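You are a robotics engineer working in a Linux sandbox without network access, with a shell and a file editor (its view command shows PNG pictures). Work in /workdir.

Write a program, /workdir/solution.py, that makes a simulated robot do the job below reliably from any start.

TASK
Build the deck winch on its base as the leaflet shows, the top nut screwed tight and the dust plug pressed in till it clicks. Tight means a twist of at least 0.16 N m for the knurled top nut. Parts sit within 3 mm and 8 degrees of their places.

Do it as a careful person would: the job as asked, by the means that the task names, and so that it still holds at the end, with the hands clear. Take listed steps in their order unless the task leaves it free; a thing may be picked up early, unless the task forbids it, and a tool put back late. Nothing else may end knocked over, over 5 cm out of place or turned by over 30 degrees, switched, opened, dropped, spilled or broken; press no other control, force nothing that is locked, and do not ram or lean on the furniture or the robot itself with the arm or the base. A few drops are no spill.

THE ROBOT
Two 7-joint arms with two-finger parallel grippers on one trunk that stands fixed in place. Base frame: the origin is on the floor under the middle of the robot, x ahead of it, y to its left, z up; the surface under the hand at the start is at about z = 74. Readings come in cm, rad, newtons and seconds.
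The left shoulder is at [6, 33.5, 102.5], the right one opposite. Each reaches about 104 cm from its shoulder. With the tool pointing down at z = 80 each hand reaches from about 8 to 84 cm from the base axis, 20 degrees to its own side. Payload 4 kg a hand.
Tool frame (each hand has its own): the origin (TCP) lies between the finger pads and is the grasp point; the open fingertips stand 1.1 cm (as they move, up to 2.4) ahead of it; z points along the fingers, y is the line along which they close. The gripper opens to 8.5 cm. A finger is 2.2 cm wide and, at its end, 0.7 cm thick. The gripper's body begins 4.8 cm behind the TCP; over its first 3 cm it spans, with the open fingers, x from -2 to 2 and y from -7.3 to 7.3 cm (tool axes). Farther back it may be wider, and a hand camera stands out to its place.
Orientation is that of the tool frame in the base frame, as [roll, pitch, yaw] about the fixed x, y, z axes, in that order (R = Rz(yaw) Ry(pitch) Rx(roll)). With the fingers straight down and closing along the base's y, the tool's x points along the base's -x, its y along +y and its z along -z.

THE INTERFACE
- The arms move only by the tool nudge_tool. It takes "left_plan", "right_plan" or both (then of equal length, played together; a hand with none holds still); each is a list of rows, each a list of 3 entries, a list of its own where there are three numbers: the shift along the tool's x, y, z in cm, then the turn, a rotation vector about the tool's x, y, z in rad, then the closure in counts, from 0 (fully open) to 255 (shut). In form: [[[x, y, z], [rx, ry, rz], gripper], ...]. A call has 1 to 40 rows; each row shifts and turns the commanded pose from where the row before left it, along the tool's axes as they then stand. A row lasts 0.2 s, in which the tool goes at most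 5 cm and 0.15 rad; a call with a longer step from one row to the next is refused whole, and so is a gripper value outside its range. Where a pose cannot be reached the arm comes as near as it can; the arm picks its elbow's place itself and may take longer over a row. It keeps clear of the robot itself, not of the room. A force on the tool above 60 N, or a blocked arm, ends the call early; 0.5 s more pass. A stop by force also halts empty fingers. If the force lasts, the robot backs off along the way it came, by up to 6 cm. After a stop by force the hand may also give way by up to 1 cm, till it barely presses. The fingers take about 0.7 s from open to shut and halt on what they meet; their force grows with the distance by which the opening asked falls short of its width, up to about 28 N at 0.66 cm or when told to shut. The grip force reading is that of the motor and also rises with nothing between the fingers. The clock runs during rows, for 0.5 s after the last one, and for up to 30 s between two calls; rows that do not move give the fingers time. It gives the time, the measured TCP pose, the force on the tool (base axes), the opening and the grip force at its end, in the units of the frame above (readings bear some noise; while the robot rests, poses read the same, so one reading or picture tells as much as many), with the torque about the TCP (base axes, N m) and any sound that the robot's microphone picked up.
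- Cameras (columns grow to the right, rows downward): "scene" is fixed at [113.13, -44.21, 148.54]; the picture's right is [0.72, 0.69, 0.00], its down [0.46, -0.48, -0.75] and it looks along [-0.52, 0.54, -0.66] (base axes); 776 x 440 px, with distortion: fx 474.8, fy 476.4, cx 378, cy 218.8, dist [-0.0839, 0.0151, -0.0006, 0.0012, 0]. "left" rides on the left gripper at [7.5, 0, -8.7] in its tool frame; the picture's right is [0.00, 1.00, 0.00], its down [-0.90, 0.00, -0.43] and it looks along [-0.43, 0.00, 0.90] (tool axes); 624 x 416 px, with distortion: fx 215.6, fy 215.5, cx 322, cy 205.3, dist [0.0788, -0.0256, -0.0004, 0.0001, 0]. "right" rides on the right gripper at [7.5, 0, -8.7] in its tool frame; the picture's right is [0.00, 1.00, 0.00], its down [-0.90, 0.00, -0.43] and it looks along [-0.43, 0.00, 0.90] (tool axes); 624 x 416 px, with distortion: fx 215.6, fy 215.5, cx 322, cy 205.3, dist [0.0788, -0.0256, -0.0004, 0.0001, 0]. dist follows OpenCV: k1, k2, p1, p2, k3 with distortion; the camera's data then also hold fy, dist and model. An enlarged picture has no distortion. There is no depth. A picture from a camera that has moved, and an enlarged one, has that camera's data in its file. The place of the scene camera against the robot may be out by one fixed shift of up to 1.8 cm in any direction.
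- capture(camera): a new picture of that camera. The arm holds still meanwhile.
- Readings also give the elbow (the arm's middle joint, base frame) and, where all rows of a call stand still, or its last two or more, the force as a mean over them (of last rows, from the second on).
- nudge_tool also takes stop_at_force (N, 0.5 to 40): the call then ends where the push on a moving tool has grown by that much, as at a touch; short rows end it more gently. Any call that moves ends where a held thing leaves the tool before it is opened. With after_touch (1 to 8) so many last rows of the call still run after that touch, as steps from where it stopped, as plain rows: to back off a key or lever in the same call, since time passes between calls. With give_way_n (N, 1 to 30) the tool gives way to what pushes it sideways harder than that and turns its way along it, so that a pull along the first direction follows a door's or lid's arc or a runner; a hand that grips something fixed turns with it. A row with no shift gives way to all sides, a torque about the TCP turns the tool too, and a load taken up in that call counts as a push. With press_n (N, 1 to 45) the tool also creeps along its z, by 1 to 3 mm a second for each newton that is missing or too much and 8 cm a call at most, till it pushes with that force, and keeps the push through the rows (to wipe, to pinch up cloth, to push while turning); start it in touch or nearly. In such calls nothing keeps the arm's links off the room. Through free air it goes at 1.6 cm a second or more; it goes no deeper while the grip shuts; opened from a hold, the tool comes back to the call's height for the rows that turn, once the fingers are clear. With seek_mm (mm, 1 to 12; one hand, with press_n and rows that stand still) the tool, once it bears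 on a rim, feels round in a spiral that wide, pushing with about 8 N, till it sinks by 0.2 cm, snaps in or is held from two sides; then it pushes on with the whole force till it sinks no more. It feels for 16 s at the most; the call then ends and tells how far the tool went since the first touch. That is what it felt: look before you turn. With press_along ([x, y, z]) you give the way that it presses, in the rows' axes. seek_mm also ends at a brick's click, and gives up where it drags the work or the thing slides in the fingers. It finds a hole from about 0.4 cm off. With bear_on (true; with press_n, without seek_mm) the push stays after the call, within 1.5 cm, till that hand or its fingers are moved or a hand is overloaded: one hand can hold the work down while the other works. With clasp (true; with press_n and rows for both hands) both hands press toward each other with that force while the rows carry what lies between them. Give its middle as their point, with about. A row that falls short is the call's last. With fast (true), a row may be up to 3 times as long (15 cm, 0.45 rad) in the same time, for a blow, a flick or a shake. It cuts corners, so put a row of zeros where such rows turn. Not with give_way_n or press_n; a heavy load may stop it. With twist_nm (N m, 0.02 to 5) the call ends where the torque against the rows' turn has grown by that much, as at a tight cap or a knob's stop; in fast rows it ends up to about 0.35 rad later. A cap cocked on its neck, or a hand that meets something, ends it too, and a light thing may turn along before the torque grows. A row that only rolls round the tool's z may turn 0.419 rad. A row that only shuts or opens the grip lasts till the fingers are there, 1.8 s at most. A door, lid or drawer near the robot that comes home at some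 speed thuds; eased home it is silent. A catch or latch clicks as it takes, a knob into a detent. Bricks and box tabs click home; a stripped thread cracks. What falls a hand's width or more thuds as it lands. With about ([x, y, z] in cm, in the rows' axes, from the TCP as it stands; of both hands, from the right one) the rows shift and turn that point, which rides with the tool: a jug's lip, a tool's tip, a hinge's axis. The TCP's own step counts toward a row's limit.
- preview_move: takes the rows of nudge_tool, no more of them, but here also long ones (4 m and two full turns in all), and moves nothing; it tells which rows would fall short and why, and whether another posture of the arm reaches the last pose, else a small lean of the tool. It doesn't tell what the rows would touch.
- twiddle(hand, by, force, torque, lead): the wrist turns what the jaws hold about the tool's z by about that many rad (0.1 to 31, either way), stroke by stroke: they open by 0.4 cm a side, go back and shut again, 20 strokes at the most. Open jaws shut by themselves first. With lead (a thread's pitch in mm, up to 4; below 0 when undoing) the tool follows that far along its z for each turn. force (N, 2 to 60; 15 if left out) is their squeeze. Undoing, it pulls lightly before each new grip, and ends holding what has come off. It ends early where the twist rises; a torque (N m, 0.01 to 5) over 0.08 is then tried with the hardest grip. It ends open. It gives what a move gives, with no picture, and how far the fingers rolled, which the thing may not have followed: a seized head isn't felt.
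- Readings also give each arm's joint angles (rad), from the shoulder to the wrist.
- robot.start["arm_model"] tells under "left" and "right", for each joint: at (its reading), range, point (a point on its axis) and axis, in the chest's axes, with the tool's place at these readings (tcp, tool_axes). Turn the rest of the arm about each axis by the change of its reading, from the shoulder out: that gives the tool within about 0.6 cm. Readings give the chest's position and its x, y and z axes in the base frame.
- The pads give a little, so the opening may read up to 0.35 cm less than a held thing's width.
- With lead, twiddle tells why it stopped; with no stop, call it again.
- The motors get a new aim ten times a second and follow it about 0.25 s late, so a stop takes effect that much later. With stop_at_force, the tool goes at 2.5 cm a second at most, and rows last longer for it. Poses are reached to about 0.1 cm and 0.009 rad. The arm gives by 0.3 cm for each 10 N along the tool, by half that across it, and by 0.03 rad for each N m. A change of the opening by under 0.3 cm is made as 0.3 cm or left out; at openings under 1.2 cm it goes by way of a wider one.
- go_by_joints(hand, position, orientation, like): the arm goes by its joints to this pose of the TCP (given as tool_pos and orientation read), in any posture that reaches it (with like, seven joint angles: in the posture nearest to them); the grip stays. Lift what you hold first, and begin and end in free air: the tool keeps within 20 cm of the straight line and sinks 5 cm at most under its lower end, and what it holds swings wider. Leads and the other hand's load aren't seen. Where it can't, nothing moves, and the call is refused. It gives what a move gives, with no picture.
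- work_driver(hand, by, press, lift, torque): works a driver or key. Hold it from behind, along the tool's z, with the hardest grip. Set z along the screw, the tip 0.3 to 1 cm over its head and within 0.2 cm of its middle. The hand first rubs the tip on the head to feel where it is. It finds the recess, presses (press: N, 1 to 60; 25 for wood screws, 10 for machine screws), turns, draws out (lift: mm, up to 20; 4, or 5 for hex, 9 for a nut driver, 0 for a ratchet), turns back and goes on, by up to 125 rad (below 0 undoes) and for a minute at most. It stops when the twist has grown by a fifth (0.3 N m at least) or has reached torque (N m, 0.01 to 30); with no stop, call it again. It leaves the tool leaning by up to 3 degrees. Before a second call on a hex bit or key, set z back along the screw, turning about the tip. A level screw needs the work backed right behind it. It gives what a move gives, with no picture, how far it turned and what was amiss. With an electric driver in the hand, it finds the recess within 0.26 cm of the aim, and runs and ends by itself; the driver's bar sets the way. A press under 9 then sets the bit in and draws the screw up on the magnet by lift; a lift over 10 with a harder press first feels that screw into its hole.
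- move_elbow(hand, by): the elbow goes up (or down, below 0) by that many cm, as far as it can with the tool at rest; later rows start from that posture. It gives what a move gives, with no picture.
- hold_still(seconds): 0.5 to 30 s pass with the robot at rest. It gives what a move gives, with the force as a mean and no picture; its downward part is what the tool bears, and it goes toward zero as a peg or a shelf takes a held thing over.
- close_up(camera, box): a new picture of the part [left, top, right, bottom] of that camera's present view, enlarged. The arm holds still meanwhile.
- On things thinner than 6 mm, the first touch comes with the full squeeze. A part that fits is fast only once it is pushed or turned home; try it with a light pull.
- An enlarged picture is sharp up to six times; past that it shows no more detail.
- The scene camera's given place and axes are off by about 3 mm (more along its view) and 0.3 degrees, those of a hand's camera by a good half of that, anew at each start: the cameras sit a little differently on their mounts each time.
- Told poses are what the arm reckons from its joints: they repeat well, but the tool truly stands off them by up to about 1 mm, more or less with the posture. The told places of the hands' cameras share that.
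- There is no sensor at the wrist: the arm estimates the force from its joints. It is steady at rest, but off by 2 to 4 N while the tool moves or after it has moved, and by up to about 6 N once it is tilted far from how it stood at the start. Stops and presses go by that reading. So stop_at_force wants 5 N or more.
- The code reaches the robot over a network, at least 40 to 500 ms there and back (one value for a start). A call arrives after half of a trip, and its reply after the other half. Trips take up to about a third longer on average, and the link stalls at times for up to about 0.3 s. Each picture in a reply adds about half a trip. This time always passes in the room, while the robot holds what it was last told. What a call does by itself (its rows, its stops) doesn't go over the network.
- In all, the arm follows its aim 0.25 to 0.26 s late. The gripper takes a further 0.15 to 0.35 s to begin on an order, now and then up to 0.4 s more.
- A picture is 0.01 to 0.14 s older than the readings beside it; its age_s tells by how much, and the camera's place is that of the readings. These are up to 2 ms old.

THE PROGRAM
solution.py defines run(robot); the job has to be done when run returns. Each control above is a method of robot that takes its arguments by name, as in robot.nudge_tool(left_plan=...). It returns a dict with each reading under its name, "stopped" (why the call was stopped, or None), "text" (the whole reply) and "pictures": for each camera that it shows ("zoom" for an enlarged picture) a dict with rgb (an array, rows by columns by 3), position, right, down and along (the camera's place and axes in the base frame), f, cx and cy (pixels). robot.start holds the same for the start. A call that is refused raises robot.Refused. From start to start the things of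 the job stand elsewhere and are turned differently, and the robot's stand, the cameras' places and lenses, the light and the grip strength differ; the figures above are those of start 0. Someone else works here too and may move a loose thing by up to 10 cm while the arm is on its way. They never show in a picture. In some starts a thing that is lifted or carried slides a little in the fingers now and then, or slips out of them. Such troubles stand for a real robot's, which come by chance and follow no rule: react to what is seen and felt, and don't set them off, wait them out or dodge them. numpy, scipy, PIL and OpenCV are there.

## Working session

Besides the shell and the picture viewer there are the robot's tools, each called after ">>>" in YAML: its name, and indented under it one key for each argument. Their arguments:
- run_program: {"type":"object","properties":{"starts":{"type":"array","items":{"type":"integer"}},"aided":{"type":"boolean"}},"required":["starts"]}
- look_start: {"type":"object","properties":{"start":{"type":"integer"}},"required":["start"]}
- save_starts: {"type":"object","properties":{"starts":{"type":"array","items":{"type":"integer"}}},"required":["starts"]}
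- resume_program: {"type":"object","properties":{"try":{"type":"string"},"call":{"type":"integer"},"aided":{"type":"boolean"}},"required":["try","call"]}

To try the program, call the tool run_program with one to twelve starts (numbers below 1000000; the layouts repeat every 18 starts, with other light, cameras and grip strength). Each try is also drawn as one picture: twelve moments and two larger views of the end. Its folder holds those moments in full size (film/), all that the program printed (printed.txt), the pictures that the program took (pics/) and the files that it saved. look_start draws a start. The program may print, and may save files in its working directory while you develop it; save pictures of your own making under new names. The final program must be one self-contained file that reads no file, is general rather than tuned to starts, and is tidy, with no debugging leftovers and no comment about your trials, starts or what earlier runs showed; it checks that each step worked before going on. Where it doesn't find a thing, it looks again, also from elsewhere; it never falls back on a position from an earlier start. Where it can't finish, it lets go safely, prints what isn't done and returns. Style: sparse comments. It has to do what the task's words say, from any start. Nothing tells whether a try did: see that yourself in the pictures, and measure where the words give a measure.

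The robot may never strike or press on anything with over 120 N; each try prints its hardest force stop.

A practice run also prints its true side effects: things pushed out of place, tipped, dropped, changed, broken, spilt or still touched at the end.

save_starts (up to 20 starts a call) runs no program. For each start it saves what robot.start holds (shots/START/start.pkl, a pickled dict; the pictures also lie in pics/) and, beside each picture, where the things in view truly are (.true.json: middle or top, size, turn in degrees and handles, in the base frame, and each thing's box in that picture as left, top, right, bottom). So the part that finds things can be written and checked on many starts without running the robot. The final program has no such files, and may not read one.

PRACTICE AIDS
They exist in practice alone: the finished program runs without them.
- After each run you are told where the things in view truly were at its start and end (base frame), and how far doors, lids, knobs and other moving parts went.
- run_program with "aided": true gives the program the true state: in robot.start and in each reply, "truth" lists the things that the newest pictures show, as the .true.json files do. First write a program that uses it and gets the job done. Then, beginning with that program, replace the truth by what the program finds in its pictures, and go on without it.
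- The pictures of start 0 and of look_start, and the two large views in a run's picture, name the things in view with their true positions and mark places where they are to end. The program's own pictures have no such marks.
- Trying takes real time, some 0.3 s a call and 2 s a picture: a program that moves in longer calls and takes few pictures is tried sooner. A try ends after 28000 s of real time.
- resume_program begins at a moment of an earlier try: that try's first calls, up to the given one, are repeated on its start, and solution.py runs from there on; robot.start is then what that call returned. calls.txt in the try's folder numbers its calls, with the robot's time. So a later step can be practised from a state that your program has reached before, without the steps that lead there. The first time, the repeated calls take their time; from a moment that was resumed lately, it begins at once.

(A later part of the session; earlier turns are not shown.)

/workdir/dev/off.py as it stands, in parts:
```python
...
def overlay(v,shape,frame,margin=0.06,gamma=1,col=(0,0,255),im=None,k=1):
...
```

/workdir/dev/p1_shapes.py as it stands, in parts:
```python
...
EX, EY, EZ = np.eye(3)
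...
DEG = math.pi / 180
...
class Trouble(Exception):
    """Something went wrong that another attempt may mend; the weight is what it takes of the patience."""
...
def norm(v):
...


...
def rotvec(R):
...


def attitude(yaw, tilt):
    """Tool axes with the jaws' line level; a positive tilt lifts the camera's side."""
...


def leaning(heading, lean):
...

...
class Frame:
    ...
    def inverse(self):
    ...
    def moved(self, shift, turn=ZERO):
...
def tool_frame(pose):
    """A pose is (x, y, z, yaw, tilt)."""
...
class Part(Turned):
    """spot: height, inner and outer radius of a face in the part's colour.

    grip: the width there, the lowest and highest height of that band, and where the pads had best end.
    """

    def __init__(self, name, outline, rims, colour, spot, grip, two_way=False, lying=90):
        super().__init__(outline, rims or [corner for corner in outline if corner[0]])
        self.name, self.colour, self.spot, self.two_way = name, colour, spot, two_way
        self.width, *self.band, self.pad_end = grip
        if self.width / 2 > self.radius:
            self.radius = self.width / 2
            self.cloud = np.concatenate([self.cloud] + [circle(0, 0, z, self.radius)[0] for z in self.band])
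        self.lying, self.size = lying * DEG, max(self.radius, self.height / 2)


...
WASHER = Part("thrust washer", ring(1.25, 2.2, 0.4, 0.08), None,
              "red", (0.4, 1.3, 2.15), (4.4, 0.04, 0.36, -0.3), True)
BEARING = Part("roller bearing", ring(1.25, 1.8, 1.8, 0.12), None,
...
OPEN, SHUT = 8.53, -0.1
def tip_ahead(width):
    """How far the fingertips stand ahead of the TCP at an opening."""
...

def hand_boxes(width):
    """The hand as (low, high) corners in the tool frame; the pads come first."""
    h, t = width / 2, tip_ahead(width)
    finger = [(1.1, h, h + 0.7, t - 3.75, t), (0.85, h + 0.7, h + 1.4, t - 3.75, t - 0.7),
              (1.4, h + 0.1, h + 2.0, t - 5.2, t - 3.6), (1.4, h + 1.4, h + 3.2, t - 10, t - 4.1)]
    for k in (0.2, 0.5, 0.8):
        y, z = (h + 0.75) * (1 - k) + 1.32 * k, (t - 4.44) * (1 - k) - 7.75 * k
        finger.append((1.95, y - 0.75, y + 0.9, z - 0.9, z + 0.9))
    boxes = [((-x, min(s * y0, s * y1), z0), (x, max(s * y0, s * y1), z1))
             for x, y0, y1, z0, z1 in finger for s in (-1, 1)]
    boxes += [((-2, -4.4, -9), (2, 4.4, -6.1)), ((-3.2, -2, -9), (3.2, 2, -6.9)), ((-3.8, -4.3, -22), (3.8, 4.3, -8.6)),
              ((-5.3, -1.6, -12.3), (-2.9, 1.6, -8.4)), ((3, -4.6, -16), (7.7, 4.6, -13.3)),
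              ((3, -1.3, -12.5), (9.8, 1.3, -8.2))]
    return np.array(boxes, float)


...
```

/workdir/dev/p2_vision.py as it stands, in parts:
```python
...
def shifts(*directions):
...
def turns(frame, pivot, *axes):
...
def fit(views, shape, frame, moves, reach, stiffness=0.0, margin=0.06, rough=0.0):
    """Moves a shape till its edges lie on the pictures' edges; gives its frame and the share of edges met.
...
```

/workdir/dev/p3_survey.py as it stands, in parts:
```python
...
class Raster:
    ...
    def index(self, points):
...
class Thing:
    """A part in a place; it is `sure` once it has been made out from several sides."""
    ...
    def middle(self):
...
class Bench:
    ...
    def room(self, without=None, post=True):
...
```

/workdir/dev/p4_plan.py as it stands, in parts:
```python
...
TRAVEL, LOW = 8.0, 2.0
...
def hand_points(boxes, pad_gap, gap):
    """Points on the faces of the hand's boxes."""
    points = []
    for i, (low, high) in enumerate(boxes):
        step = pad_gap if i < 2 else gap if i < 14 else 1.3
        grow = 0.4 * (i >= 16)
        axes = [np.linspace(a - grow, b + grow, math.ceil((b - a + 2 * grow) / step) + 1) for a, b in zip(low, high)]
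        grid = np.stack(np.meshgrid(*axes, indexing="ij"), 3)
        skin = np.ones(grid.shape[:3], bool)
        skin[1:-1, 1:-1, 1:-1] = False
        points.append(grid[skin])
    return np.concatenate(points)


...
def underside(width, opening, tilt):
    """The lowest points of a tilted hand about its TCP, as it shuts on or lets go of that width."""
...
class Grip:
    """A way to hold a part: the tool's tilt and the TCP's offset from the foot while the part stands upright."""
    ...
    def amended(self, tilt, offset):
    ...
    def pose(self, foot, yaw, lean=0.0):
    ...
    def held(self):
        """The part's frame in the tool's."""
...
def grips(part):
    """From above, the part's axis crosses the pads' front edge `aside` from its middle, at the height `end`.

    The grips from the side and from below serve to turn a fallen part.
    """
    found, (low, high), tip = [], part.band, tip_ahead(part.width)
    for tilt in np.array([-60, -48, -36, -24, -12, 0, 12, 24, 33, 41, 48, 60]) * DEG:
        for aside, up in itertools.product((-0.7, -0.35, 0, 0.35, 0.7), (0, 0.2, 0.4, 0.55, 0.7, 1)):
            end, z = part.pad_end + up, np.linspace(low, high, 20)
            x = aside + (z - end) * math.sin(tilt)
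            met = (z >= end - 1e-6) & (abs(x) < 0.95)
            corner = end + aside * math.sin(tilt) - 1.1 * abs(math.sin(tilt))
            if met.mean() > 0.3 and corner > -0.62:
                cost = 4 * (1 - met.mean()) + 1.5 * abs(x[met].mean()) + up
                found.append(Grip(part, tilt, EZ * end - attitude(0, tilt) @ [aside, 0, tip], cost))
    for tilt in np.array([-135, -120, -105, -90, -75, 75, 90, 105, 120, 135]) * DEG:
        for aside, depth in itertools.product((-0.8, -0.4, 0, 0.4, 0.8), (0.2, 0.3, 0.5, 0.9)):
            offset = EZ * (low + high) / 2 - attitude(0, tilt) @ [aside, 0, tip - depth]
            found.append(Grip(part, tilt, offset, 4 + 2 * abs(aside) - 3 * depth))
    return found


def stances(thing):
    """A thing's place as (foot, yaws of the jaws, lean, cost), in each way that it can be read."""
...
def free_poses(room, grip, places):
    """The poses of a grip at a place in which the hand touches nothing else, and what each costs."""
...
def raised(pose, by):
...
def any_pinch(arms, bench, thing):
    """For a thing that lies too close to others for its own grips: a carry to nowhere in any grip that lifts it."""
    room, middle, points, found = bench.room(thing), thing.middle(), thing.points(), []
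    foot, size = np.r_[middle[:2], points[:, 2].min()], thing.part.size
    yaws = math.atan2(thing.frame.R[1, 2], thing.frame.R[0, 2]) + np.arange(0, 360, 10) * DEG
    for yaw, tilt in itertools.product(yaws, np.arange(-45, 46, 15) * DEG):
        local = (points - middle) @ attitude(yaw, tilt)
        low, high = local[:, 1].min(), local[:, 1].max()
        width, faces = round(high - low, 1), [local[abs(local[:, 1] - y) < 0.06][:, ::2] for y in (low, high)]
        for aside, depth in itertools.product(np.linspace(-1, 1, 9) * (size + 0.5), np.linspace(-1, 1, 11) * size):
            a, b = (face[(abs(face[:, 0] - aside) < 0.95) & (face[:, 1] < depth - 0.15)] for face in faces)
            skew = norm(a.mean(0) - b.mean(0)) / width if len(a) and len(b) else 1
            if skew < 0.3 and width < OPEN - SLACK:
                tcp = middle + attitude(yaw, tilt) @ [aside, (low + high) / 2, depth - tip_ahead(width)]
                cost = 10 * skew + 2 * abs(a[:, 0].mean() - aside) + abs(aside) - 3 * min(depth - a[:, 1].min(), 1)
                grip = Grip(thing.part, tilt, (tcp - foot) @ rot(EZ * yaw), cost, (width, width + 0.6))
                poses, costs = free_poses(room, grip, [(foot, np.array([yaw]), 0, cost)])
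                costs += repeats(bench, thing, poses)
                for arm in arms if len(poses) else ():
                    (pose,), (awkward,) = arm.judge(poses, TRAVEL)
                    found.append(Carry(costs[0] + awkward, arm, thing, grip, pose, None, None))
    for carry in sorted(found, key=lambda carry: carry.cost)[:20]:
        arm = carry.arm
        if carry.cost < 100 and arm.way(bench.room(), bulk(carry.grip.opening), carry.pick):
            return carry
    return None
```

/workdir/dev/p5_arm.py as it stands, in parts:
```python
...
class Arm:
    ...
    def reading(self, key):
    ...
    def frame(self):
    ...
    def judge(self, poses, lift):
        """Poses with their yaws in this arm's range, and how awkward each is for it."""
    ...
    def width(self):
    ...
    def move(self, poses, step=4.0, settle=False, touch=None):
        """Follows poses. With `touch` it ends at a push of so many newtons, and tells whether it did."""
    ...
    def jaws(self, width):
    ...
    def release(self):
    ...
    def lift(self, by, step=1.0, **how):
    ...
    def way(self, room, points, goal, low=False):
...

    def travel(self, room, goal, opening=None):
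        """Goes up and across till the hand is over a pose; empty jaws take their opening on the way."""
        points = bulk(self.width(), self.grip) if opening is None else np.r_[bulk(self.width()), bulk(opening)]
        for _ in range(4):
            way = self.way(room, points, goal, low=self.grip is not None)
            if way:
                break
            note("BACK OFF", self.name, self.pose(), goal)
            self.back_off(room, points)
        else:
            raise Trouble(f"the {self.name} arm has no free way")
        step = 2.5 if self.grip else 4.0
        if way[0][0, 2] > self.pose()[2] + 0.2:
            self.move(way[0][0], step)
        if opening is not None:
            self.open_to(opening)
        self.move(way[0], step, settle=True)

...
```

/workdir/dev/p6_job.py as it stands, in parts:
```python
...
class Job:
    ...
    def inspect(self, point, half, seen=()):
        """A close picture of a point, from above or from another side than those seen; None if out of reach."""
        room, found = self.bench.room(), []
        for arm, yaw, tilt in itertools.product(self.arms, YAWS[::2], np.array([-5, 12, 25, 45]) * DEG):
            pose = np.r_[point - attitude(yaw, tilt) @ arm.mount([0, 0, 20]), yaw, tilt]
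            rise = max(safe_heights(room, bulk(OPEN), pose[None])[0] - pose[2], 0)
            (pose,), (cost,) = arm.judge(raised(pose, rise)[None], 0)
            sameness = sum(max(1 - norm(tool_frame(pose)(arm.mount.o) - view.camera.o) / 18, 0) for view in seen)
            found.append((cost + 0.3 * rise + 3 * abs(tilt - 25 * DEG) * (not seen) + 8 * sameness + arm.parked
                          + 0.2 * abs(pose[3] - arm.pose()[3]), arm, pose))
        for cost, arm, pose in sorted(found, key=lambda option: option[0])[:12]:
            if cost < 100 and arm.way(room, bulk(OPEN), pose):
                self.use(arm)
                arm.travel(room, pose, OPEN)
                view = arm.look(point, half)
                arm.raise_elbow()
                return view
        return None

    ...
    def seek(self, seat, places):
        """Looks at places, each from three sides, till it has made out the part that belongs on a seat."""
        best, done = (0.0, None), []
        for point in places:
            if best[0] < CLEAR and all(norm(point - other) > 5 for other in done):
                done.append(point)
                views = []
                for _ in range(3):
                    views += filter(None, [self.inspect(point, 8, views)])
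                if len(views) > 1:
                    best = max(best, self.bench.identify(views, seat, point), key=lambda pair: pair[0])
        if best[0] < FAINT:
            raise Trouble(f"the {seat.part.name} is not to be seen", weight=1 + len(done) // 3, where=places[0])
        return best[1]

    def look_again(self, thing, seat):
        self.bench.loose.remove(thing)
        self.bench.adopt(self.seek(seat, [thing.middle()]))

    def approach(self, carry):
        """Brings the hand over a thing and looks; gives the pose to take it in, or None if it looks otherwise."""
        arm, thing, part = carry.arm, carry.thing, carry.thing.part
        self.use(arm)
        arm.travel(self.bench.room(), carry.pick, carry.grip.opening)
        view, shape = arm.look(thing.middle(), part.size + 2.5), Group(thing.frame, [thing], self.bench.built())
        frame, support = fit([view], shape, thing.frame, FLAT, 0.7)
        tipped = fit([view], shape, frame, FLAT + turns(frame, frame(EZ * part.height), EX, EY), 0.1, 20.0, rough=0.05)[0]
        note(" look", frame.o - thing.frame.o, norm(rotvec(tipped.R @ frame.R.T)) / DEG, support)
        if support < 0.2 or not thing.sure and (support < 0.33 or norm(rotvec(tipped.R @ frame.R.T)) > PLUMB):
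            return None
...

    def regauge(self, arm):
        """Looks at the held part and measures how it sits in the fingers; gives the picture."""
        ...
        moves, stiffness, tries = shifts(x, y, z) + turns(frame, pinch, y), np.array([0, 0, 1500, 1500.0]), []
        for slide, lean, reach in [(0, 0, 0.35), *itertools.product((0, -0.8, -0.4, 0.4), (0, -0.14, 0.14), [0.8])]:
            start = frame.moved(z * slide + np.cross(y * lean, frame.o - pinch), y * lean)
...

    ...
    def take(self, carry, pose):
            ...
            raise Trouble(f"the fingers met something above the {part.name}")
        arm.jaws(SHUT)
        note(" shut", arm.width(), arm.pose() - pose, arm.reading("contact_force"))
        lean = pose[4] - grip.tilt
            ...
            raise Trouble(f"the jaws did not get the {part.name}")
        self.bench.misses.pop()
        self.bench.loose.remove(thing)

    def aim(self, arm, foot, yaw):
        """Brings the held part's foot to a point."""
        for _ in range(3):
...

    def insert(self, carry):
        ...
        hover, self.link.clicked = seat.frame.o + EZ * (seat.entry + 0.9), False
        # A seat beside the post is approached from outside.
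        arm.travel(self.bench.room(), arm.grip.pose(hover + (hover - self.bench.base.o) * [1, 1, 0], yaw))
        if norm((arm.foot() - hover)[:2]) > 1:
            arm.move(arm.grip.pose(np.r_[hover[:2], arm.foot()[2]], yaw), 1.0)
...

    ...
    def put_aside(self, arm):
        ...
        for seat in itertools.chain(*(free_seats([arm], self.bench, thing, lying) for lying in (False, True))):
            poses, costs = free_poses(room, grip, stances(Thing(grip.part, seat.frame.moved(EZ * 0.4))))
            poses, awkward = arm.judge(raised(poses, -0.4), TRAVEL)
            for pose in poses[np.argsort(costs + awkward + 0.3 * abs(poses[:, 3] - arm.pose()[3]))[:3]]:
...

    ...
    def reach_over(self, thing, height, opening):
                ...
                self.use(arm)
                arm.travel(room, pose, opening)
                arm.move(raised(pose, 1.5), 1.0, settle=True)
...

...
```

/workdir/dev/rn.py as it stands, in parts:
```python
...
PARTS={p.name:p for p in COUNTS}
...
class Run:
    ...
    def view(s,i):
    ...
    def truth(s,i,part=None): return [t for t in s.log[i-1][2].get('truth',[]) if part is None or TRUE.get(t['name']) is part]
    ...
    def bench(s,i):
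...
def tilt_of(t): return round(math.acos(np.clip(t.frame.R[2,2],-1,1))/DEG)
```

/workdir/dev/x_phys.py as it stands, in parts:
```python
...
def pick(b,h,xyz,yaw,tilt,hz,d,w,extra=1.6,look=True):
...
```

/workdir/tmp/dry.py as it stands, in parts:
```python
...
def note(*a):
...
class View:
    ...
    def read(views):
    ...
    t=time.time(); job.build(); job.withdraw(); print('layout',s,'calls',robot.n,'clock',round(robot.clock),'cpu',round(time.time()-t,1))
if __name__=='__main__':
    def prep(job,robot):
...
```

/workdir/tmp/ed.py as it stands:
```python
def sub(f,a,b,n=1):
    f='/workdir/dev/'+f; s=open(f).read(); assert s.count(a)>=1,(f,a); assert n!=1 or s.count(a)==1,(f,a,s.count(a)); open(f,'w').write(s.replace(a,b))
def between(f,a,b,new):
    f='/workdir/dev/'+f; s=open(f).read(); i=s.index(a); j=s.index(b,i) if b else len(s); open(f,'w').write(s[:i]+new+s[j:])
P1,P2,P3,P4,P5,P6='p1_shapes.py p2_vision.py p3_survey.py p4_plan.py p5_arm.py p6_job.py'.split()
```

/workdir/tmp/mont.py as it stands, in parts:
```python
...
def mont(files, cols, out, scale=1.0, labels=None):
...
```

View /workdir/tmp/a.png

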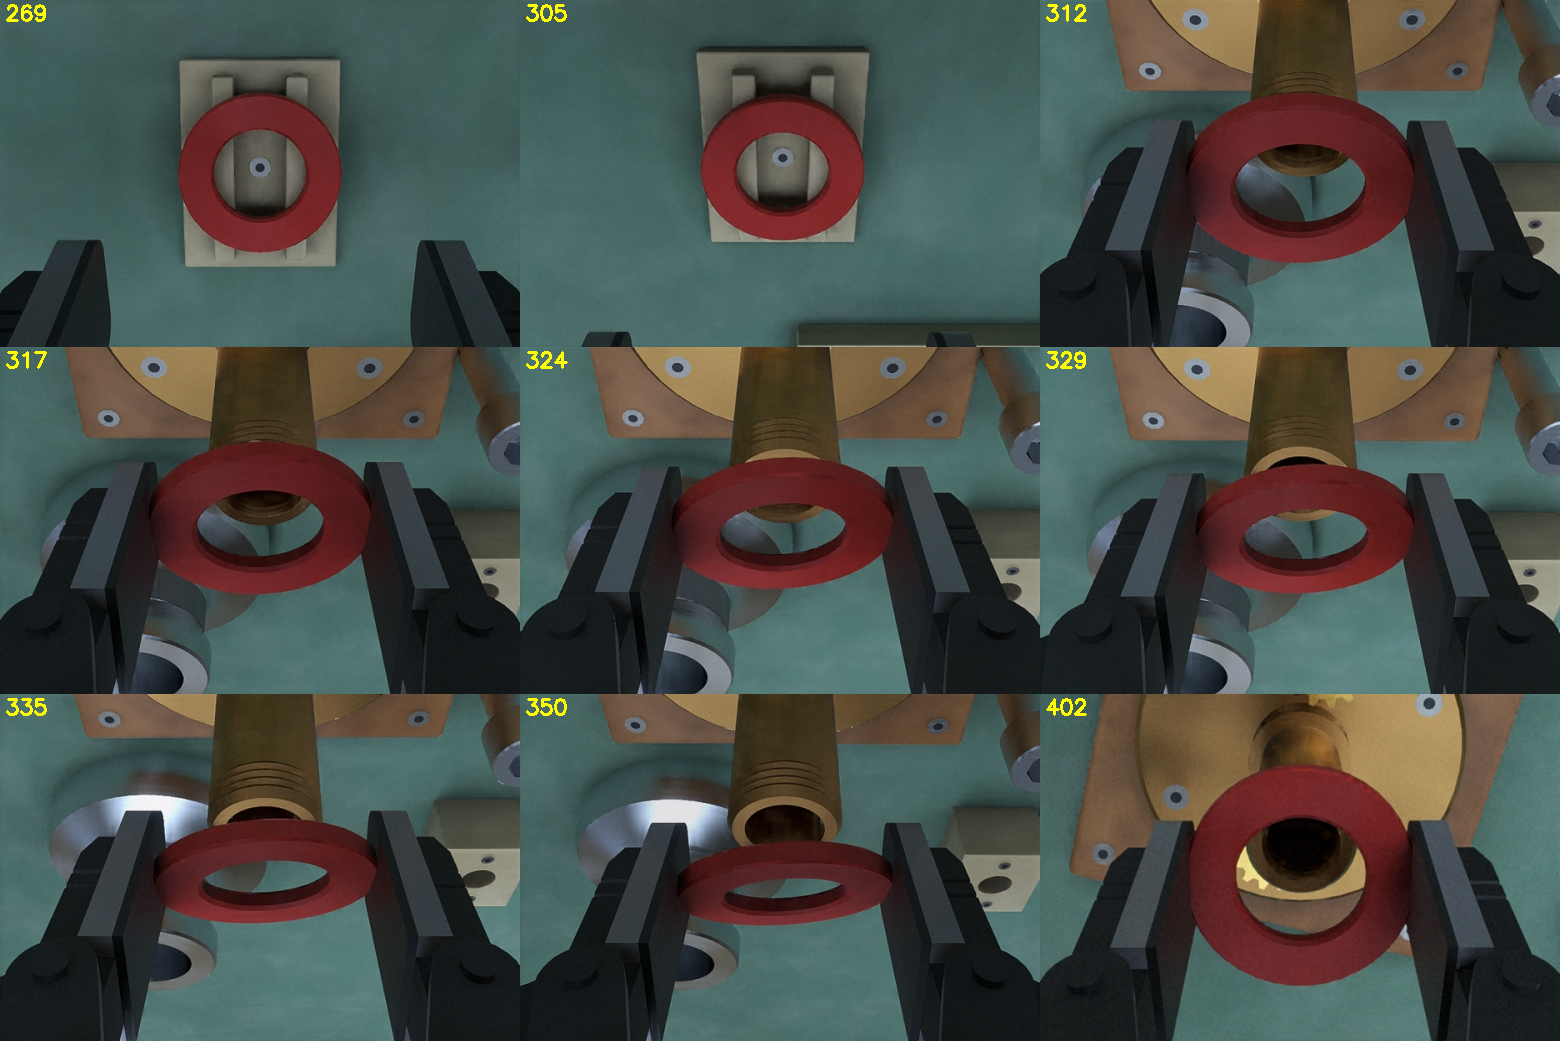

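```bash
cd /workdir && for d in runs/025_*; do echo -n "${d:14} "; grep -A6 "take thrust" $d/notes.txt | grep -E "take|down|shut|hold|sink" | head -5 | sed -E 's/^\[[0-9]+\] +//; s/take thrust washer (l|r)[a-z]* \[[^]]*\] cost [0-9.]* grip/\1/; s/pick.*//; s/ False.*//; s/ True.*/ TOUCH/; s/(shut [0-9.]+).*/\1/' | tr '\n' '|' | tr -s ' ' | cut -c1-220; echo; done; grep -h gauge runs/025_*/notes.txt | cut -c1-60 | tr '\n' ';' | tr -s ' '; for s in 45 46 47; do echo == $s; grep -B5 -A5 "TROUBLE" runs/025_start$s/notes.txt | grep -v survey | cut -c1-190; done
```

```text
36 r [ 0.9 -0. 1.92] 24.00 |down [-0.07 -0.01 0.06 -0. 0. ]|shut 4.40|hold [ 0.02 0. -0.02] 0.16 0.59 0.59|sink [-0.01 0.04 -0.06]|

37 l [-0. -0. 1.91] 0.00 |down [ 0.03 -0.01 -0. 0. 0. ]|shut 4.40|hold [-0.03 -0. -0.02] -0.09 0.58 0.58|sink [ 0.03 -0.01 -0.01]|

38 r [ 0.9 -0. 1.92] 24.00 |down [ 0.06 -0.01 0.04 -0. 0. ]|shut 4.41|hold [-0.03 0. 0.06] -0.04 0.58 0.58|sink [ 0.03 0.03 -0.01]|

39 l [ 0.46 -0. 1.86] 12.00 |down [ 0.06 0.03 0.04 0. -0. ]|shut 4.40|hold [ 0.02 0.01 -0.06] 0.02 0.57 0.57|sink [ 0.06 -0.07 6.3 ] TOUCH|

40 l [ 0.46 -0. 1.86] 12.00 |down [-0.04 -0.03 -0.04 0. 0.01]|shut 4.41|hold [ 0.04 0. -0.13] 0.18 0.59 0.59|sink [ 0.04 -0.03 -0.01]|

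41 l [ 0.9 -0. 1.92] 24.00 |down [ 0.04 -0.09 -0. 0. 0. ]|shut 4.39|hold [-0.01 0.01 -0.03] 0.11 0.61 0.61|sink [ 0.01 -0.04 -0.03] TOUCH|

42 l [ 0.46 -0. 1.86] 12.00 |down [-0.01 -0.1 0.02 -0. 0. ]|shut 4.40|hold [ 0.02 -0. -0.01] -0.10 0.57 0.57|sink [ 0.05 -0.03 -0. ]|

43 l [ 0.46 -0. 1.86] 12.00 |down [ 0.02 -0.02 0.06 -0. 0. ]|shut 4.41|hold [-0.03 0. 0.01] -0.06 0.58 0.58|sink [ 0.02 -0.04 -0.02]|

44 l [ 0.46 -0. 1.86] 12.00 |down [ 0.02 0.06 0.03 -0. -0. ]|shut 4.42|l [-0.46 -0. 1.86] -12.00 |down [ 0.01 0.08 0.02 -0. 0. ]|

45 l [ 0.46 -0. 1.86] 12.00 |down [-0.04 -0.05 0.04 0. -0. ]|shut 4.40|hold [ 0. -0. 0.] -0.07 0.56 0.56|sink [ 0.04 -0.05 0. ]|

46 r [-0.22 0. 2.56] 12.00 |down [ 0.05 -0.05 -0.5 0. 0. ]|shut 4.24|hold [ 0.03 0.01 -0.06] 0.08 0.53 0.53|sink [-0.02 0.05 6.12] TOUCH|

47 l [-0. -0. 1.91] 0.00 |down [ 0.04 0.01 -0.03 -0. -0. ]|shut 4.39|hold [-0.03 0.01 -0.01] -0.24 0.59 0.59|sink [ 0.07 -0.05 0.01]|

[32] gauge [68.07 11.98 74.08] [0. 0. 0.] 0.75;[33] gauge [56.96 -7.03 74.05] [ 0. 0. -0.] 0.80;[32] gauge [67.94 11.95 74.01] [ 0. 0. -0.] 0.78;[34] gauge [ 62.11 -12.09 74.11] [ 0. 0. -0.] 0.75;[34] gauge [ 62.02 -12.04 74.17] [ 0. 0. -0.] 0.80;[32] gauge [67.99 16.94 74.06] [ 0. 0. -0.] 0.80;[33] gauge [ 61.96 -12.03 74.03] [0. 0. 0.] 0.73;[34] gauge [ 62.02 -12.07 74.03] [0. 0. 0.] 0.74;[33] gauge [ 61.94 -11.9 73.94] [ 0. 0. -0.] 0.80;[33] gauge [61.99 -2.04 74.06] [ 0. 0. -0.] 0.77;[33] gauge [67.99 1.94 74.08] [0. 0. 0.] 0.78;[32] gauge [57.01 -7.01 74.06] [ 0. 0. -0.] 0.79;== 45
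[164]  check [0.11 0.03 0.01] 0.71 0.23
[164] take roller bearing right [72.98  0.59 74.96] cost 1.27 grip [0.14 0.   2.69] 12.00 pick [-165.   12.] put [61.85 -2.08 84.45] [-165.   12.] direct
[167]  look [-0.04  0.05  0.  ] 0.17 0.57
[169]  down [-0.08 -0.02 -0.03  0.    0.  ] False [0.8, -2.3, -1.0] deeper 0
[170]  shut 0.00 [-0.08 -0.02 -0.02  0.    0.  ] [0.7, -2.2, -0.9]
[171] TROUBLE the jaws did not get the roller bearing None
[200] take roller bearing right [74.11 -5.35 74.96] cost 1.27 grip [0.14 0.   2.69] 12.00 pick [-150.   12.] put [61.87 -2.11 84.45] [-150.   12.] direct
[202]  look [-0.06 -0.01  0.  ] 0.18 0.54
[204]  down [-0.01 -0.06  0.05 -0.    0.  ] False [1.4, -1.4, -2.0] deeper 0
[205]  shut 3.56 [-0.02 -0.05  0.07 -0.    0.  ] [1.3, -1.5, -1.9]
--
[234] take drum right [ 62.99 -27.17  77.53] cost 0.40 grip [0.06 0.   6.48] 12.00 pick [-150.   12.] put [61.93 -2.07 83.34] [-150.   12.] direct
[237]  look [-0.07 -0.03  0.  ] 0.17 0.78
[239]  down [ 0.01 -0.    0.04  0.    0.  ] False [1.0, 0.3, 0.5] deeper 0
[240]  shut 5.75 [0.02 0.03 0.05 0.   0.  ] [1.4, 0.0, 0.5]
[243]   * nudge_tool stopped in row 7 (right hand): the held thing left the tool; the commanded pose is now the measured one {}
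[244] TROUBLE the drum left the fingers [ 62.51 -16.56  86.01]
[272] take drum right [ 62.46 -22.25  77.53] cost 0.77 grip [-0.06  0.    6.48] -12.00 pick [-45. -12.] put [61.94 -2.   83.34] [-45. -12.] direct
[274]  look [0.03 0.   0.  ] 0.08 0.76
[276]  down [-0.02  0.07 -0.03 -0.   -0.  ] False [0.8, 0.4, 0.6] deeper 0
[277]  shut 5.73 [-0.04  0.08 -0.01 -0.    0.  ] [0.8, -0.6, 0.6]
== 46
[118] identify gear at [ 87. -30.  75.] -> 0.21 [ 86.74 -29.74  74.68] 0 true [((86.7, -29.7, 74.6), 0), ((68.0, 5.1, 77.3), 0)]
[118] take gear right [ 86.74 -29.74  74.68] cost 11.73 grip [0.97 0.   2.83] 24.00 pick [-165.   24.] put [68.   -2.13 79.62] [-90.  24.] direct
[121]  look [ 0.03 -0.05  0.  ] 0.55 0.44
[123]  down [-0.    0.04 -0.07  0.    0.  ] False [-2.2, 0.2, 0.5] deeper 0
[124]  shut 0.00 [-0.    0.04 -0.06  0.    0.  ] [-2.2, 0.1, 0.3]
[125] TROUBLE the jaws did not get the gear None
[154] take gear right [ 92.18 -22.9   74.68] cost 12.55 grip [1.3  0.   2.68] 41.00 pick [-165.   41.] put [68.   -2.46 79.47] [-90.  41.] direct
[156]  look [-0.14  0.03  0.  ] 2.89 0.40
[158]  down [ 0.03 -0.07  0.03  0.   -0.  ] False [-0.8, -0.6, 0.3] deeper 0
[159]  shut 2.80 [ 0.02 -0.08  0.03  0.    0.01] [-2.5, -1.5, 0.2]
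== 47
[67] take gear right [ 56.77 -16.76  74.66] cost 2.45 grip [-0.5   0.    2.79] -12.00 pick [-270.  -12.] put [57.01 -3.41 79.55] [-90. -12.] direct
[70]  look [ 0.07 -0.08  0.  ] 0.13 0.45
[72]  down [ 0.03 -0.01 -0.06  0.01  0.  ] False [-0.1, 0.5, 1.7] deeper 0
[73]  shut 2.79 [ 0.04  0.   -0.03  0.01  0.  ] [-0.2, 0.4, 1.8]
[76]   * nudge_tool stopped in row 28 (right hand): the held thing left the tool; the commanded pose is now the measured one {}
[77] TROUBLE the gear left the fingers [47.76 -1.13 79.6 ]
[106] take gear right [42.9  -1.88 74.66] cost 1.88 grip [-0.5   0.    2.79] -12.00 pick [-90. -12.] put [57.01 -3.41 79.55] [-90. -12.] direct
[108]  look [0.1  0.08 0.  ] 0.30 0.44
[110]  down [-0.03 -0.03 -0.01 -0.01  0.  ] False [-0.4, -1.5, 1.2] deeper 0
[111]  shut 2.79 [-0.02 -0.03  0.   -0.01  0.  ] [-0.6, -1.4, 1.2]
```

```bash
cd /workdir && cat > tmp/t69.py <<'E'
exec(open('/workdir/dev/rn.py').read())
import re
def inside(part,tilt,off):
    z=np.linspace(*part.band,20); L=(z[:,None]*EZ-off)@attitude(0,tilt); a,d=1.1-abs(L[:,0]),tip_ahead(part.width)-L[:,2]
    return np.where((a<.5)&(d<.5),.5-np.hypot(.5-a,.5-d),np.minimum(a,d))
rows=[]
for f in sorted(glob.glob('runs/02[3-9]_*/notes.txt')+glob.glob('runs/03*/notes.txt')):
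    L=open(f).read().splitlines()
    for i,l in enumerate(L):
        m=re.match(r'\[(\d+)\] take (.*) (left|right) \[.*cost (\S+) grip \[(.*?)\] (\S+) pick \[(.*?)\]',l)
        if not m or 'PINCH' in l: continue
        part=PARTS[m[2]]; off=np.array(m[5].split(),float); tilt=float(m[6]); pick=np.array(m[7].split(),float); res='?'; w=None; dz=0
        for k in L[i+1:i+30]:
            if '] take' in k or 'identify' in k: break
            if ' shut' in k: w=float(k.split()[2]); res='ok'; dz=float(re.findall(r'\[(.*?)\]',k)[1].split()[2])
            if 'TROUBLE' in k: res=k.split('TROUBLE')[1][:45]; break
            if 'sink' in k or 'set down' in k or 'DROP' in k: break
        if w is not None:
            ins=inside(part,tilt*DEG,off+EZ*dz); rows.append((round(ins.max(),2),round((ins>0).mean(),2),f[5:-10],m[1],part.name,tilt,pick[1],round(w-part.width,2),res))
rows.sort(); print(len(rows))
for r in rows[:32]: print(*r)
print('--- other failures')
for r in rows[32:]:
    if r[-1]!='ok': print(*r)
E
python3 tmp/t69.py; for s in 39 46; do grep -A16 "take thrust" runs/025_start$s/notes.txt | cut -c1-150 | sed '/take roller/,$d'; done
```

```text
318
-0.56 0.0 023_start2 911 thrust washer 24.0 24.0 -4.4  the jaws did not get the thrust washer None
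-0.54 0.0 023_start5 180 thrust washer 24.0 24.0 -4.4  the jaws did not get the thrust washer None
-0.35 0.0 023_start4 634 thrust washer 12.0 12.0 -4.4  the jaws did not get the thrust washer None
-0.33 0.0 023_start8 619 thrust washer 24.0 34.2 -3.44  the jaws did not get the thrust washer None
-0.24 0.0 023_start2 946 thrust washer -24.0 -24.0 -3.48  the jaws did not get the thrust washer None
-0.14 0.0 023_start8 573 thrust washer 12.0 12.0 -3.4  the jaws did not get the thrust washer None
-0.07 0.0 023_start8 663 thrust washer -12.0 1.84 -2.96  the jaws did not get the thrust washer None
0.12 0.4 023_start3 361 thrust washer 12.0 12.0 -1.88  the jaws did not get the thrust washer None
0.23 0.4 025_start44 208 gear 48.0 48.0 -0.11  the gear left the fingers [71.82 10.16 78.85
0.23 0.75 023_start8 706 thrust washer -24.0 -9.96 -0.15 ok
0.25 0.4 023_start2 266 gear -48.0 24.02 -2.8  the jaws did not get the gear None
0.27 0.45 025_start44 161 gear 48.0 48.0 -2.8  the jaws did not get the gear None
0.28 0.45 023_start12 860 drive shaft 60.0 -25.43 -2.2  the jaws did not get the drive shaft None
0.29 0.9 023_start8 744 thrust washer 12.0 12.0 -0.11 ok
0.29 1.0 025_start47 265 dust plug 12.0 12.0 -0.05 ok
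0.3 0.5 023_start2 763 gear -48.0 26.26 -2.8  the jaws did not get the gear None
0.33 0.45 023_start1 457 gear -36.0 55.65 0.01 ok
0.33 0.55 023_start11 825 drive shaft -60.0 25.11 0.0 ok
0.33 0.55 023_start12 984 drive shaft 60.0 -25.21 -0.15  the drive shaft left the fingers [ 56.85 -15
0.33 0.55 023_start8 1019 drive shaft 60.0 -25.4 -0.13 ok
0.35 0.6 023_start12 1111 drive shaft 60.0 -25.32 -0.15 ok
0.35 0.6 023_start5 922 drive shaft 60.0 -25.4 -0.14 ok
0.36 0.65 023_start8 1194 dust plug -120.0 60.0 -0.02 ok
0.37 0.5 023_start3 303 gear -36.0 -36.0 -0.06 ok
0.37 1.0 025_start36 148 thrust washer 24.0 24.0 0.0 ok
0.38 1.0 023_start12 1396 dust plug -60.0 29.42 0.0 ok
0.38 1.0 025_start38 104 thrust washer 24.0 24.0 0.01 ok
0.39 0.45 023_start3 959 roller bearing -48.0 40.68 -0.12 ok
0.39 0.5 025_start39 87 gear -36.0 -36.0 -0.06 ok
0.39 1.0 023_start8 1208 dust plug -60.0 30.0 -0.02 ok
0.39 1.0 025_start41 105 thrust washer 24.0 24.0 -0.01 ok
0.4 0.45 025_start38 50 gear pin 0.0 0.0 0.0 ok
--- other failures
0.4 1.0 025_start44 71 gear 0.0 0.0 0.02  the gear left the fingers [57.68 -2.39 79.03
0.49 0.65 023_start12 374 gear -36.0 44.74 -2.8  the jaws did not get the gear None
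0.56 0.65 025_start46 118 gear 24.0 24.0 -2.8  the jaws did not get the gear None
0.57 0.9 023_start3 671 bearing spacer 12.0 12.0 -3.5  the jaws did not get the bearing spacer None
0.63 0.8 025_start44 125 gear -36.0 -36.0 -2.8  the jaws did not get the gear None
0.64 0.75 023_start4 368 gear pin -48.0 -21.72 -0.8  the jaws did not get the gear pin None
0.66 0.7 023_start2 302 gear -12.0 -12.0 -2.8  the jaws did not get the gear None
0.66 0.7 025_start36 84 gear -12.0 -12.0 -0.05  the left arm has no free way None
0.68 1.0 025_start44 264 thrust washer 12.0 12.0 0.02  the jaws did not get the thrust washer None
0.76 0.8 025_start47 67 gear -12.0 -12.0 -0.01  the gear left the fingers [47.76 -1.13 79.6 
0.93 1.0 025_start43 236 dust plug 0.0 0.0 -2.5  the jaws did not get the dust plug None
1.01 0.9 025_start42 184 roller bearing 12.0 12.0 -0.09  the roller bearing left the fingers [54.88  
1.01 1.0 023_start1 898 dust plug 0.0 0.0 -2.5  the jaws did not get the dust plug None
1.04 1.0 025_start45 164 roller bearing 12.0 12.0 -3.6  the jaws did not get the roller bearing None
1.1 0.95 023_start12 500 roller bearing 0.0 0.0 -0.08  the roller bearing left the fingers [ 69.14 
1.1 1.0 025_start45 234 drum 12.0 12.0 -0.05  the drum left the fingers [ 62.51 -16.56  86
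[106] take thrust washer left [64.09 17.91 75.11] cost 3.74 grip [ 0.46 -0.    1.86] 12.00 pick [180.  12.] put [ 61.99 -11.65  80.28] [105.  12.] dir
[111]  look [-0.03  0.03  0.  ] 0.37 0.63
[113]  down [ 0.06  0.03  0.04  0.   -0.  ] False [1.0, 0.7, 1.4] deeper 0.00
[114]  shut 4.40 [ 0.06  0.03  0.07  0.   -0.  ] [0.9, 0.6, 1.5]
[118]  hold [ 0.02  0.01 -0.06] 0.02 0.57 0.57
[118]  base [-0.13  0.04 -0.05] 0.47
[120]  sink [ 0.06 -0.07  6.3 ] True [-0.4, -0.3, -0.3] 4.40
[123]  hold [-0.01 -0.01  0.04] -1.90 0.58 0.58
[123]  base [-0.12  0.02 -0.05] 0.50
[125]  sink [ 0.02 -0.06  0.12] False [-1.0, 1.8, 5.0] 4.40
[128]  check [-0.14  0.02 -0.05] 0.58 0.64
[172] take thrust washer right [ 66.11 -27.99  75.08] cost 7.76 grip [-0.22  0.    2.56] 12.00 pick [-165.   12.] put [68.21  2.   80.94] [-165.   12.
[175]  look [-0.05 -0.05  0.  ] 0.59 0.58
[177]  down [ 0.05 -0.05 -0.5   0.    0.  ] False [-1.0, -0.3, 0.9] deeper 0.52
[178]  shut 4.24 [ 0.05 -0.06 -0.5   0.    0.  ] [-1.1, -0.3, 0.7]
[183]  hold [ 0.03  0.01 -0.06] 0.08 0.53 0.53
[183]  base [0.14 0.03 0.03] 0.35
[187]  sink [-0.02  0.05  6.12] True [-2.5, -0.4, 0.0] 4.24
[190]  hold [-0.06 -0.   -0.23] -0.29 0.50 0.50
[190]  base [0.13 0.02 0.  ] 0.34
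[192]  sink [0.06 0.01 0.06] False [-1.8, -1.1, 4.3] 4.24
[195]  check [ 0.13  0.02 -0.06] 0.54 0.78
```

```bash
cd /workdir && cat > tmp/e1.py <<'E'
exec(open('/workdir/tmp/ed.py').read())
sub(P1,"(4.4, 0.04, 0.36, -0.3)","(4.4, 0.04, 0.36, -0.33)")
sub(P1,"and where the pads had best end.","and how low the pads had best reach.")
sub(P1,'''def hand_boxes(width):''','''def bite(x, depth):
    """How far, up to half a cm, a point behind the fingertips lies inside the pads' faces; their corners are round."""
    return 0.5 - np.hypot(np.maximum(abs(x) - 0.6, 0), np.maximum(0.5 - depth, 0))


def hand_boxes(width):''')
sub(P4,'''        skin = np.ones(grid.shape[:3], bool)
''','''        if i < 2:
            corner = grid - np.clip(grid, low + [0.5, 0, 0], high - [0.5, 0, 0.5])
            grid -= corner * (1 - 0.5 / np.maximum(np.linalg.norm(corner, axis=3, keepdims=True), 0.5))
        skin = np.ones(grid.shape[:3], bool)
''')
between(P4,'''    """From above, the part's axis''','''    for tilt in np.array([-135''','''    """Grips from above, then those from the side and from below that serve to turn a fallen part."""
    found, (low, high), tip = [], part.band, tip_ahead(part.width)
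    for tilt in np.array([-60, -48, -36, -24, -12, 0, 12, 24, 33, 41, 48, 60]) * DEG:
        for aside, up in itertools.product((-0.7, -0.35, 0, 0.35, 0.7), (0, 0.2, 0.42, 0.6, 0.9)):
            height = part.pad_end + up + 0.5 + aside * math.sin(tilt) + 0.6 * abs(math.sin(tilt))
            z = np.linspace(low, high, 20) - height
            x = aside + z * math.sin(tilt)
            inside = bite(x, 0.5 + z * math.cos(tilt))
            met = inside > 0.1
            if met.mean() > 0.3 and (inside.max() > 0.37 or part is WASHER):
                cost = 4 * (1 - met.mean()) + 8 * (0.5 - inside.max()) + 1.5 * abs(x[met].mean()) + up
                found.append(Grip(part, tilt, EZ * height - attitude(0, tilt) @ [aside, 0, tip - 0.5], cost))
''')
sub(P4,'''            a, b = (face[(abs(face[:, 0] - aside) < 0.95) & (face[:, 1] < depth - 0.15)] for face in faces)
''','''            a, b = (face[bite(face[:, 0] - aside, depth - face[:, 1]) > 0.25] for face in faces)
''')
sub(P5,'''    def travel(self, room, goal, opening=None):
        """Goes up and across till the hand is over a pose; empty jaws take their opening on the way."""''','''    def travel(self, room, *goals, opening=None):
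        """Goes up and across till the hand is over the first goal within reach; empty jaws open on the way."""''')
sub(P5,"way = self.way(room, points, goal, low=self.grip is not None)","way = next(filter(None, (self.way(room, points, goal, bool(self.grip)) for goal in goals)), None)")
sub(P5,"self.pose(), goal)\n            self.back_off","self.pose(), goals)\n            self.back_off")
sub(P6,"arm.travel(room, pose, OPEN)","arm.travel(room, pose, opening=OPEN)")
sub(P6,"carry.pick, carry.grip.opening)","carry.pick, opening=carry.grip.opening)")
sub(P6,"arm.travel(room, pose, opening)","arm.travel(room, pose, opening=opening)")
sub(P6,'''        # A seat beside the post is approached from outside.
        arm.travel(self.bench.room(), arm.grip.pose(hover + (hover - self.bench.base.o) * [1, 1, 0], yaw))
''','''        # A seat beside the post is best approached from outside.
        outward = (hover - self.bench.base.o) * [1, 1, 0]
        arm.travel(self.bench.room(), arm.grip.pose(hover + outward, yaw), arm.grip.pose(hover, yaw), carry.put)
''')
sub(P6,'''            poses, costs = free_poses(room, grip, stances(Thing(grip.part, seat.frame.moved(EZ * 0.4))))
            poses, awkward = arm.judge(raised(poses, -0.4), TRAVEL)''','''            poses, costs = free_poses(room, grip, stances(Thing(grip.part, seat.frame.moved(EZ * 1.2))))
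            poses, awkward = arm.judge(raised(poses, -1.2), TRAVEL)''')
between(P6,"        arm.jaws(SHUT)\n","        self.bench.misses.pop()",'''        for _ in range(3):
            arm.jaws(SHUT)
            note(" shut", arm.width(), arm.pose() - pose, arm.reading("contact_force"))
            shut, lean = arm.pose(), pose[4] - grip.tilt
            arm.grip = grip.amended(shut[4] - lean, grip.offset + (shut - pose)[:3] @ leaning(pose[3], lean) * [1, 0, 1])
            if not -0.45 < arm.width() - grip.width < 0.25:
                break
            if not arm.lift(1.5, 0.5, touch=18):
                self.bench.misses.pop()
                return self.bench.loose.remove(thing)
            # The pads have caught the part's stand as well.
            arm.release()
            arm.move(raised(shut, 0.2), 0.5, settle=True)
        if arm.grip:
            arm.release()
        raise Trouble(f"the jaws did not get the {part.name}")
@@''')
between(P6,"@@","\n    def aim(","")
sub(P6,'''        for slide, lean, reach in [(0, 0, 0.35), *itertools.product((0, -0.8, -0.4, 0.4), (0, -0.14, 0.14), [0.8])]:''','''        leans = np.arange(-0.36, 0.37, 0.06 if part.size > 2 else 0.12)
        for slide, lean, reach in [(0, 0, 0.35), *itertools.product((0, -0.8, -0.4, 0.4), leans, [0.8])]:''')
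E
python3 tmp/e1.py; sed -n '/def take/,/def aim/p' dev/p6_job.py; cat tmp/t60.py | cut -c1-250
```

```text
    def take(self, carry, pose):
        arm, thing, part, grip = carry.arm, carry.thing, carry.thing.part, carry.grip
        if norm((pose - arm.pose())[:2]) > 0.3:
            arm.move(np.r_[pose[:2], arm.pose()[2], pose[3:]], 1.0)
        tips = tool_frame(pose)(hand_points(hand_boxes(grip.width)[:2], 2, 2))[:, 2].min()
        heights = thing.points()[:, 2]
        arm.move(raised(pose, max(heights.max() - tips, 0) + 0.8), 2.5)
        # The pads' edges are rounded, so a thin thing is taken as deep as the ground lets them go.
        deeper = np.clip(tips - thing.middle()[2] + 0.55, 0, 0.6) if part is WASHER or np.ptp(heights) < 1 else 0
        touched = arm.move(raised(pose, -deeper), 0.5, settle=True, touch=TOUCH)
        note(" down", arm.pose() - pose, touched, arm.reading("contact_force"), "deeper", deeper)
        self.bench.misses.append((thing, pose))
        if touched and arm.pose()[2] > pose[2] + 0.3:
            raise Trouble(f"the fingers met something above the {part.name}")
        for _ in range(3):
            arm.jaws(SHUT)
            note(" shut", arm.width(), arm.pose() - pose, arm.reading("contact_force"))
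            shut, lean = arm.pose(), pose[4] - grip.tilt
            arm.grip = grip.amended(shut[4] - lean, grip.offset + (shut - pose)[:3] @ leaning(pose[3], lean) * [1, 0, 1])
            if not -0.45 < arm.width() - grip.width < 0.25:
                break
            if not arm.lift(1.5, 0.5, touch=18):
                self.bench.misses.pop()
                return self.bench.loose.remove(thing)
            # The pads have caught the part's stand as well.
            arm.release()
            arm.move(raised(shut, 0.2), 0.5, settle=True)
        if arm.grip:
            arm.release()
        raise Trouble(f"the jaws did not get the {part.name}")

    def aim(self, arm, foot, yaw):
import glob,re,numpy as np
np.set_printoptions(precision=2,suppress=True,linewidth=200)
rows=[]
for d in sorted(glob.glob('runs/023_*')):
    part=None; L=open(d+'/notes.txt').read().splitlines()
    for i,l in enumerate(L):
        m=re.match(r'\[(\d+)\] take (.*?) (left|right)',l)
        if m: part=m[2]
        if ']  hold' in l:
            v=[float(x) for x in re.findall(r'-?\d+\.\d*',l.split('hold')[1])]; nxt=[x for x in L[i+1:i+4] if 'sink' in x or 'set down' in x][:1]
            rows.append((d[14:],l.split(']')[0][1:],part,v,re.sub(' +',' ',nxt[0].split(']',1)[1])[:60] if nxt else ''))
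for p in sorted({r[2] for r in rows}):
    V=np.array([r[3] for r in rows if r[2]==p]); print(p,len(V),'sd',V[:,:4].std(0),'mean',V[:,:4].mean(0),'support',np.percentile(V[:,4],[0,50]))
for r in rows:
    v=r[3]
    if np.linalg.norm(v[:3])>0.25 or abs(v[3])>2.5 or v[4]<0.3: print(r[0],r[1],r[2],np.array(v),r[4])
```

```bash
cd /workdir && cat > tmp/e1.py <<'E'
exec(open('/workdir/tmp/ed.py').read())
sub(P6,"tips = tool_frame(pose)(hand_points(hand_boxes(grip.width)[:2], 2, 2))[:, 2].min()","tips = pose[2] + underside(grip.width, grip.opening, round(pose[4], 2))[:, 2].min()")
sub(P6,"thing.middle()[2] + 0.55, 0, 0.6)","thing.middle()[2] + 0.5, 0, 0.6)")
E
python3 tmp/e1.py; cat > tmp/t70.py <<'E'
"""regauge on recorded views, always starting from the grip as taken"""
exec(open('/workdir/dev/rn.py').read())
import re
class FA:
    def __init__(s,R,i,grip): s.v=R.view(i); s.grip=grip
    def frame(s): return s.v.tool
    def look(s,*a): return s.v
NOTE=[]
def note(*a): NOTE.append(a)
def cases(R):
    grip=None
    for l in R.notes:
        m=re.match(r'\[(\d+)\] take (.*) (left|right) \[.*cost (\S+) grip \[(.*?)\] (\S+) pick \[(.*?)\]',l)
        if m: grip=Grip(PARTS[m[2]],float(m[6])*DEG,np.array(m[5].split(),float)); lean=float(m[7].split()[1])*DEG-grip.tilt; yaw=float(m[7].split()[0])*DEG
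        if ']  shut' in l and grip: grip=grip.amended(grip.tilt,grip.offset+np.array(re.findall(r'\[(.*?)\]',l)[1].split(),float)[:3]@leaning(yaw,lean)*[1,0,1])
        if ']  hold' in l: yield int(l[1:l.index(']')]),grip,l
if __name__=='__main__':
  for name in sys.argv[1:]:
    R=Run(name)
    for i,grip,l in cases(R):
        a=FA(R,i,grip); t0=time.time(); Job.regauge(None,a); f=a.frame()@a.grip.held(); t=Thing(grip.part,f); n=NOTE[-1]
        T=min(R.truth(i,grip.part),key=lambda x:norm(t.middle()-x['centre']),default=None)
        if T is None: continue
        err=t.middle()-T['centre']; tt=min(T['tilt'],180-T['tilt']); mine=min(tilt_of(t),180-tilt_of(t))
        if abs(tt-mine)>2.5 or norm(err)>0.3 or abs(n[2])>2.5 or n[3]<0.3: print(name[4:],i,grip.part.name,'err',err.round(2),'tilt',mine,tt,'lean %.1f sup %.2f first %.2f'%n[2:],'%.1fs'%(time.time()-t0),flush=True)
E
python3 tmp/t70.py 025_start44
```

```text
start44 66 gear pin err [-0.12 -0.02 -0.08] tilt 0 3 lean -0.2 sup 0.49 first 0.49 0.1s
start44 317 thrust washer err [-0.01 -0.07 -0.11] tilt 0 5 lean 1.3 sup 0.38 first 0.38 1.0s
start44 324 thrust washer err [ 0.   -0.39 -0.44] tilt 9 11 lean 8.5 sup 0.23 first 0.19 1.0s
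start44 329 thrust washer err [ 0.04 -0.35 -0.34] tilt 9 11 lean 8.4 sup 0.24 first 0.18 1.0s
start44 335 thrust washer err [ 0.02 -0.18 -0.36] tilt 8 11 lean 0.3 sup 0.19 first 0.19 1.0s
start44 340 thrust washer err [ 0.   -0.13 -0.39] tilt 9 14 lean -0.6 sup 0.18 first 0.18 1.0s
start44 345 thrust washer err [ 0.02 -0.12 -0.36] tilt 8 14 lean -0.4 sup 0.18 first 0.18 1.0s
start44 350 thrust washer err [ 0.01 -0.15 -0.46] tilt 9 15 lean 0.2 sup 0.16 first 0.16 1.0s
```

```bash
cd /workdir && cat > tmp/t71.py <<'E'
exec(open('/workdir/tmp/t70.py').read().split("if __name__")[0])
R=Run('025_start44'); ims=[]
for i,grip,l in cases(R):
    if i not in (312,317,324): continue
    v=R.view(i); part=grip.part; frame=v.tool@grip.held(); pinch,(x,y,z)=frame(EZ*np.mean(part.band)),frame.R.T
    moves=shifts(x,y,z)+turns(frame,pinch,y); res=[]
    for slide,lean in itertools.product((0,.2,.4,.6),np.arange(-.42,.43,.06)):
        start=frame.moved(z*slide+np.cross(y*lean,frame.o-pinch),y*lean)
        f,s=fit([v],part,start,moves,0.8,np.array([0,0,1500,1500.]),margin=-0.02); res.append((s,slide,lean,f))
    res.sort(key=lambda r:-r[0])
    for s,sl,le,f in res[:4]: print(i,round(s,2),sl,round(le/DEG),frame.inverse()(f.o),round(rotvec(frame.R.T@f.R)[1]/DEG,1))
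    ims.append(overlay(v,part,res[0][3],-0.02,0.6)); ims.append(overlay(v,part,frame,-0.02,0.6))
mont(ims,2,'tmp/a.png')
E
python3 tmp/t71.py
```

```text
312 0.52 0.2 0 [-0.062 -0.002  0.246] -1.1
312 0.52 0.2 -3 [-0.017 -0.001  0.206] -1.8
312 0.51 0.4 0 [-0.104 -0.002  0.281] -0.8
312 0.51 0 -3 [ 0.024 -0.003  0.171] -2.0
317 0.43 0.2 3 [ 0.028 -0.023  0.175] 3.5
317 0.43 0 3 [ 0.068 -0.023  0.141] 3.2
317 0.43 0.2 7 [-0.003 -0.023  0.209] 4.4
317 0.43 0.4 3 [-0.02  -0.021  0.216] 3.9
324 0.33 0.4 7 [-0.333 -0.1    0.402] 7.9
324 0.32 0.2 14 [ 0.026 -0.06   0.207] 11.8
324 0.32 0.6 10 [-0.511 -0.104  0.576] 10.0
324 0.32 0.4 10 [-0.205 -0.078  0.356] 10.5
```

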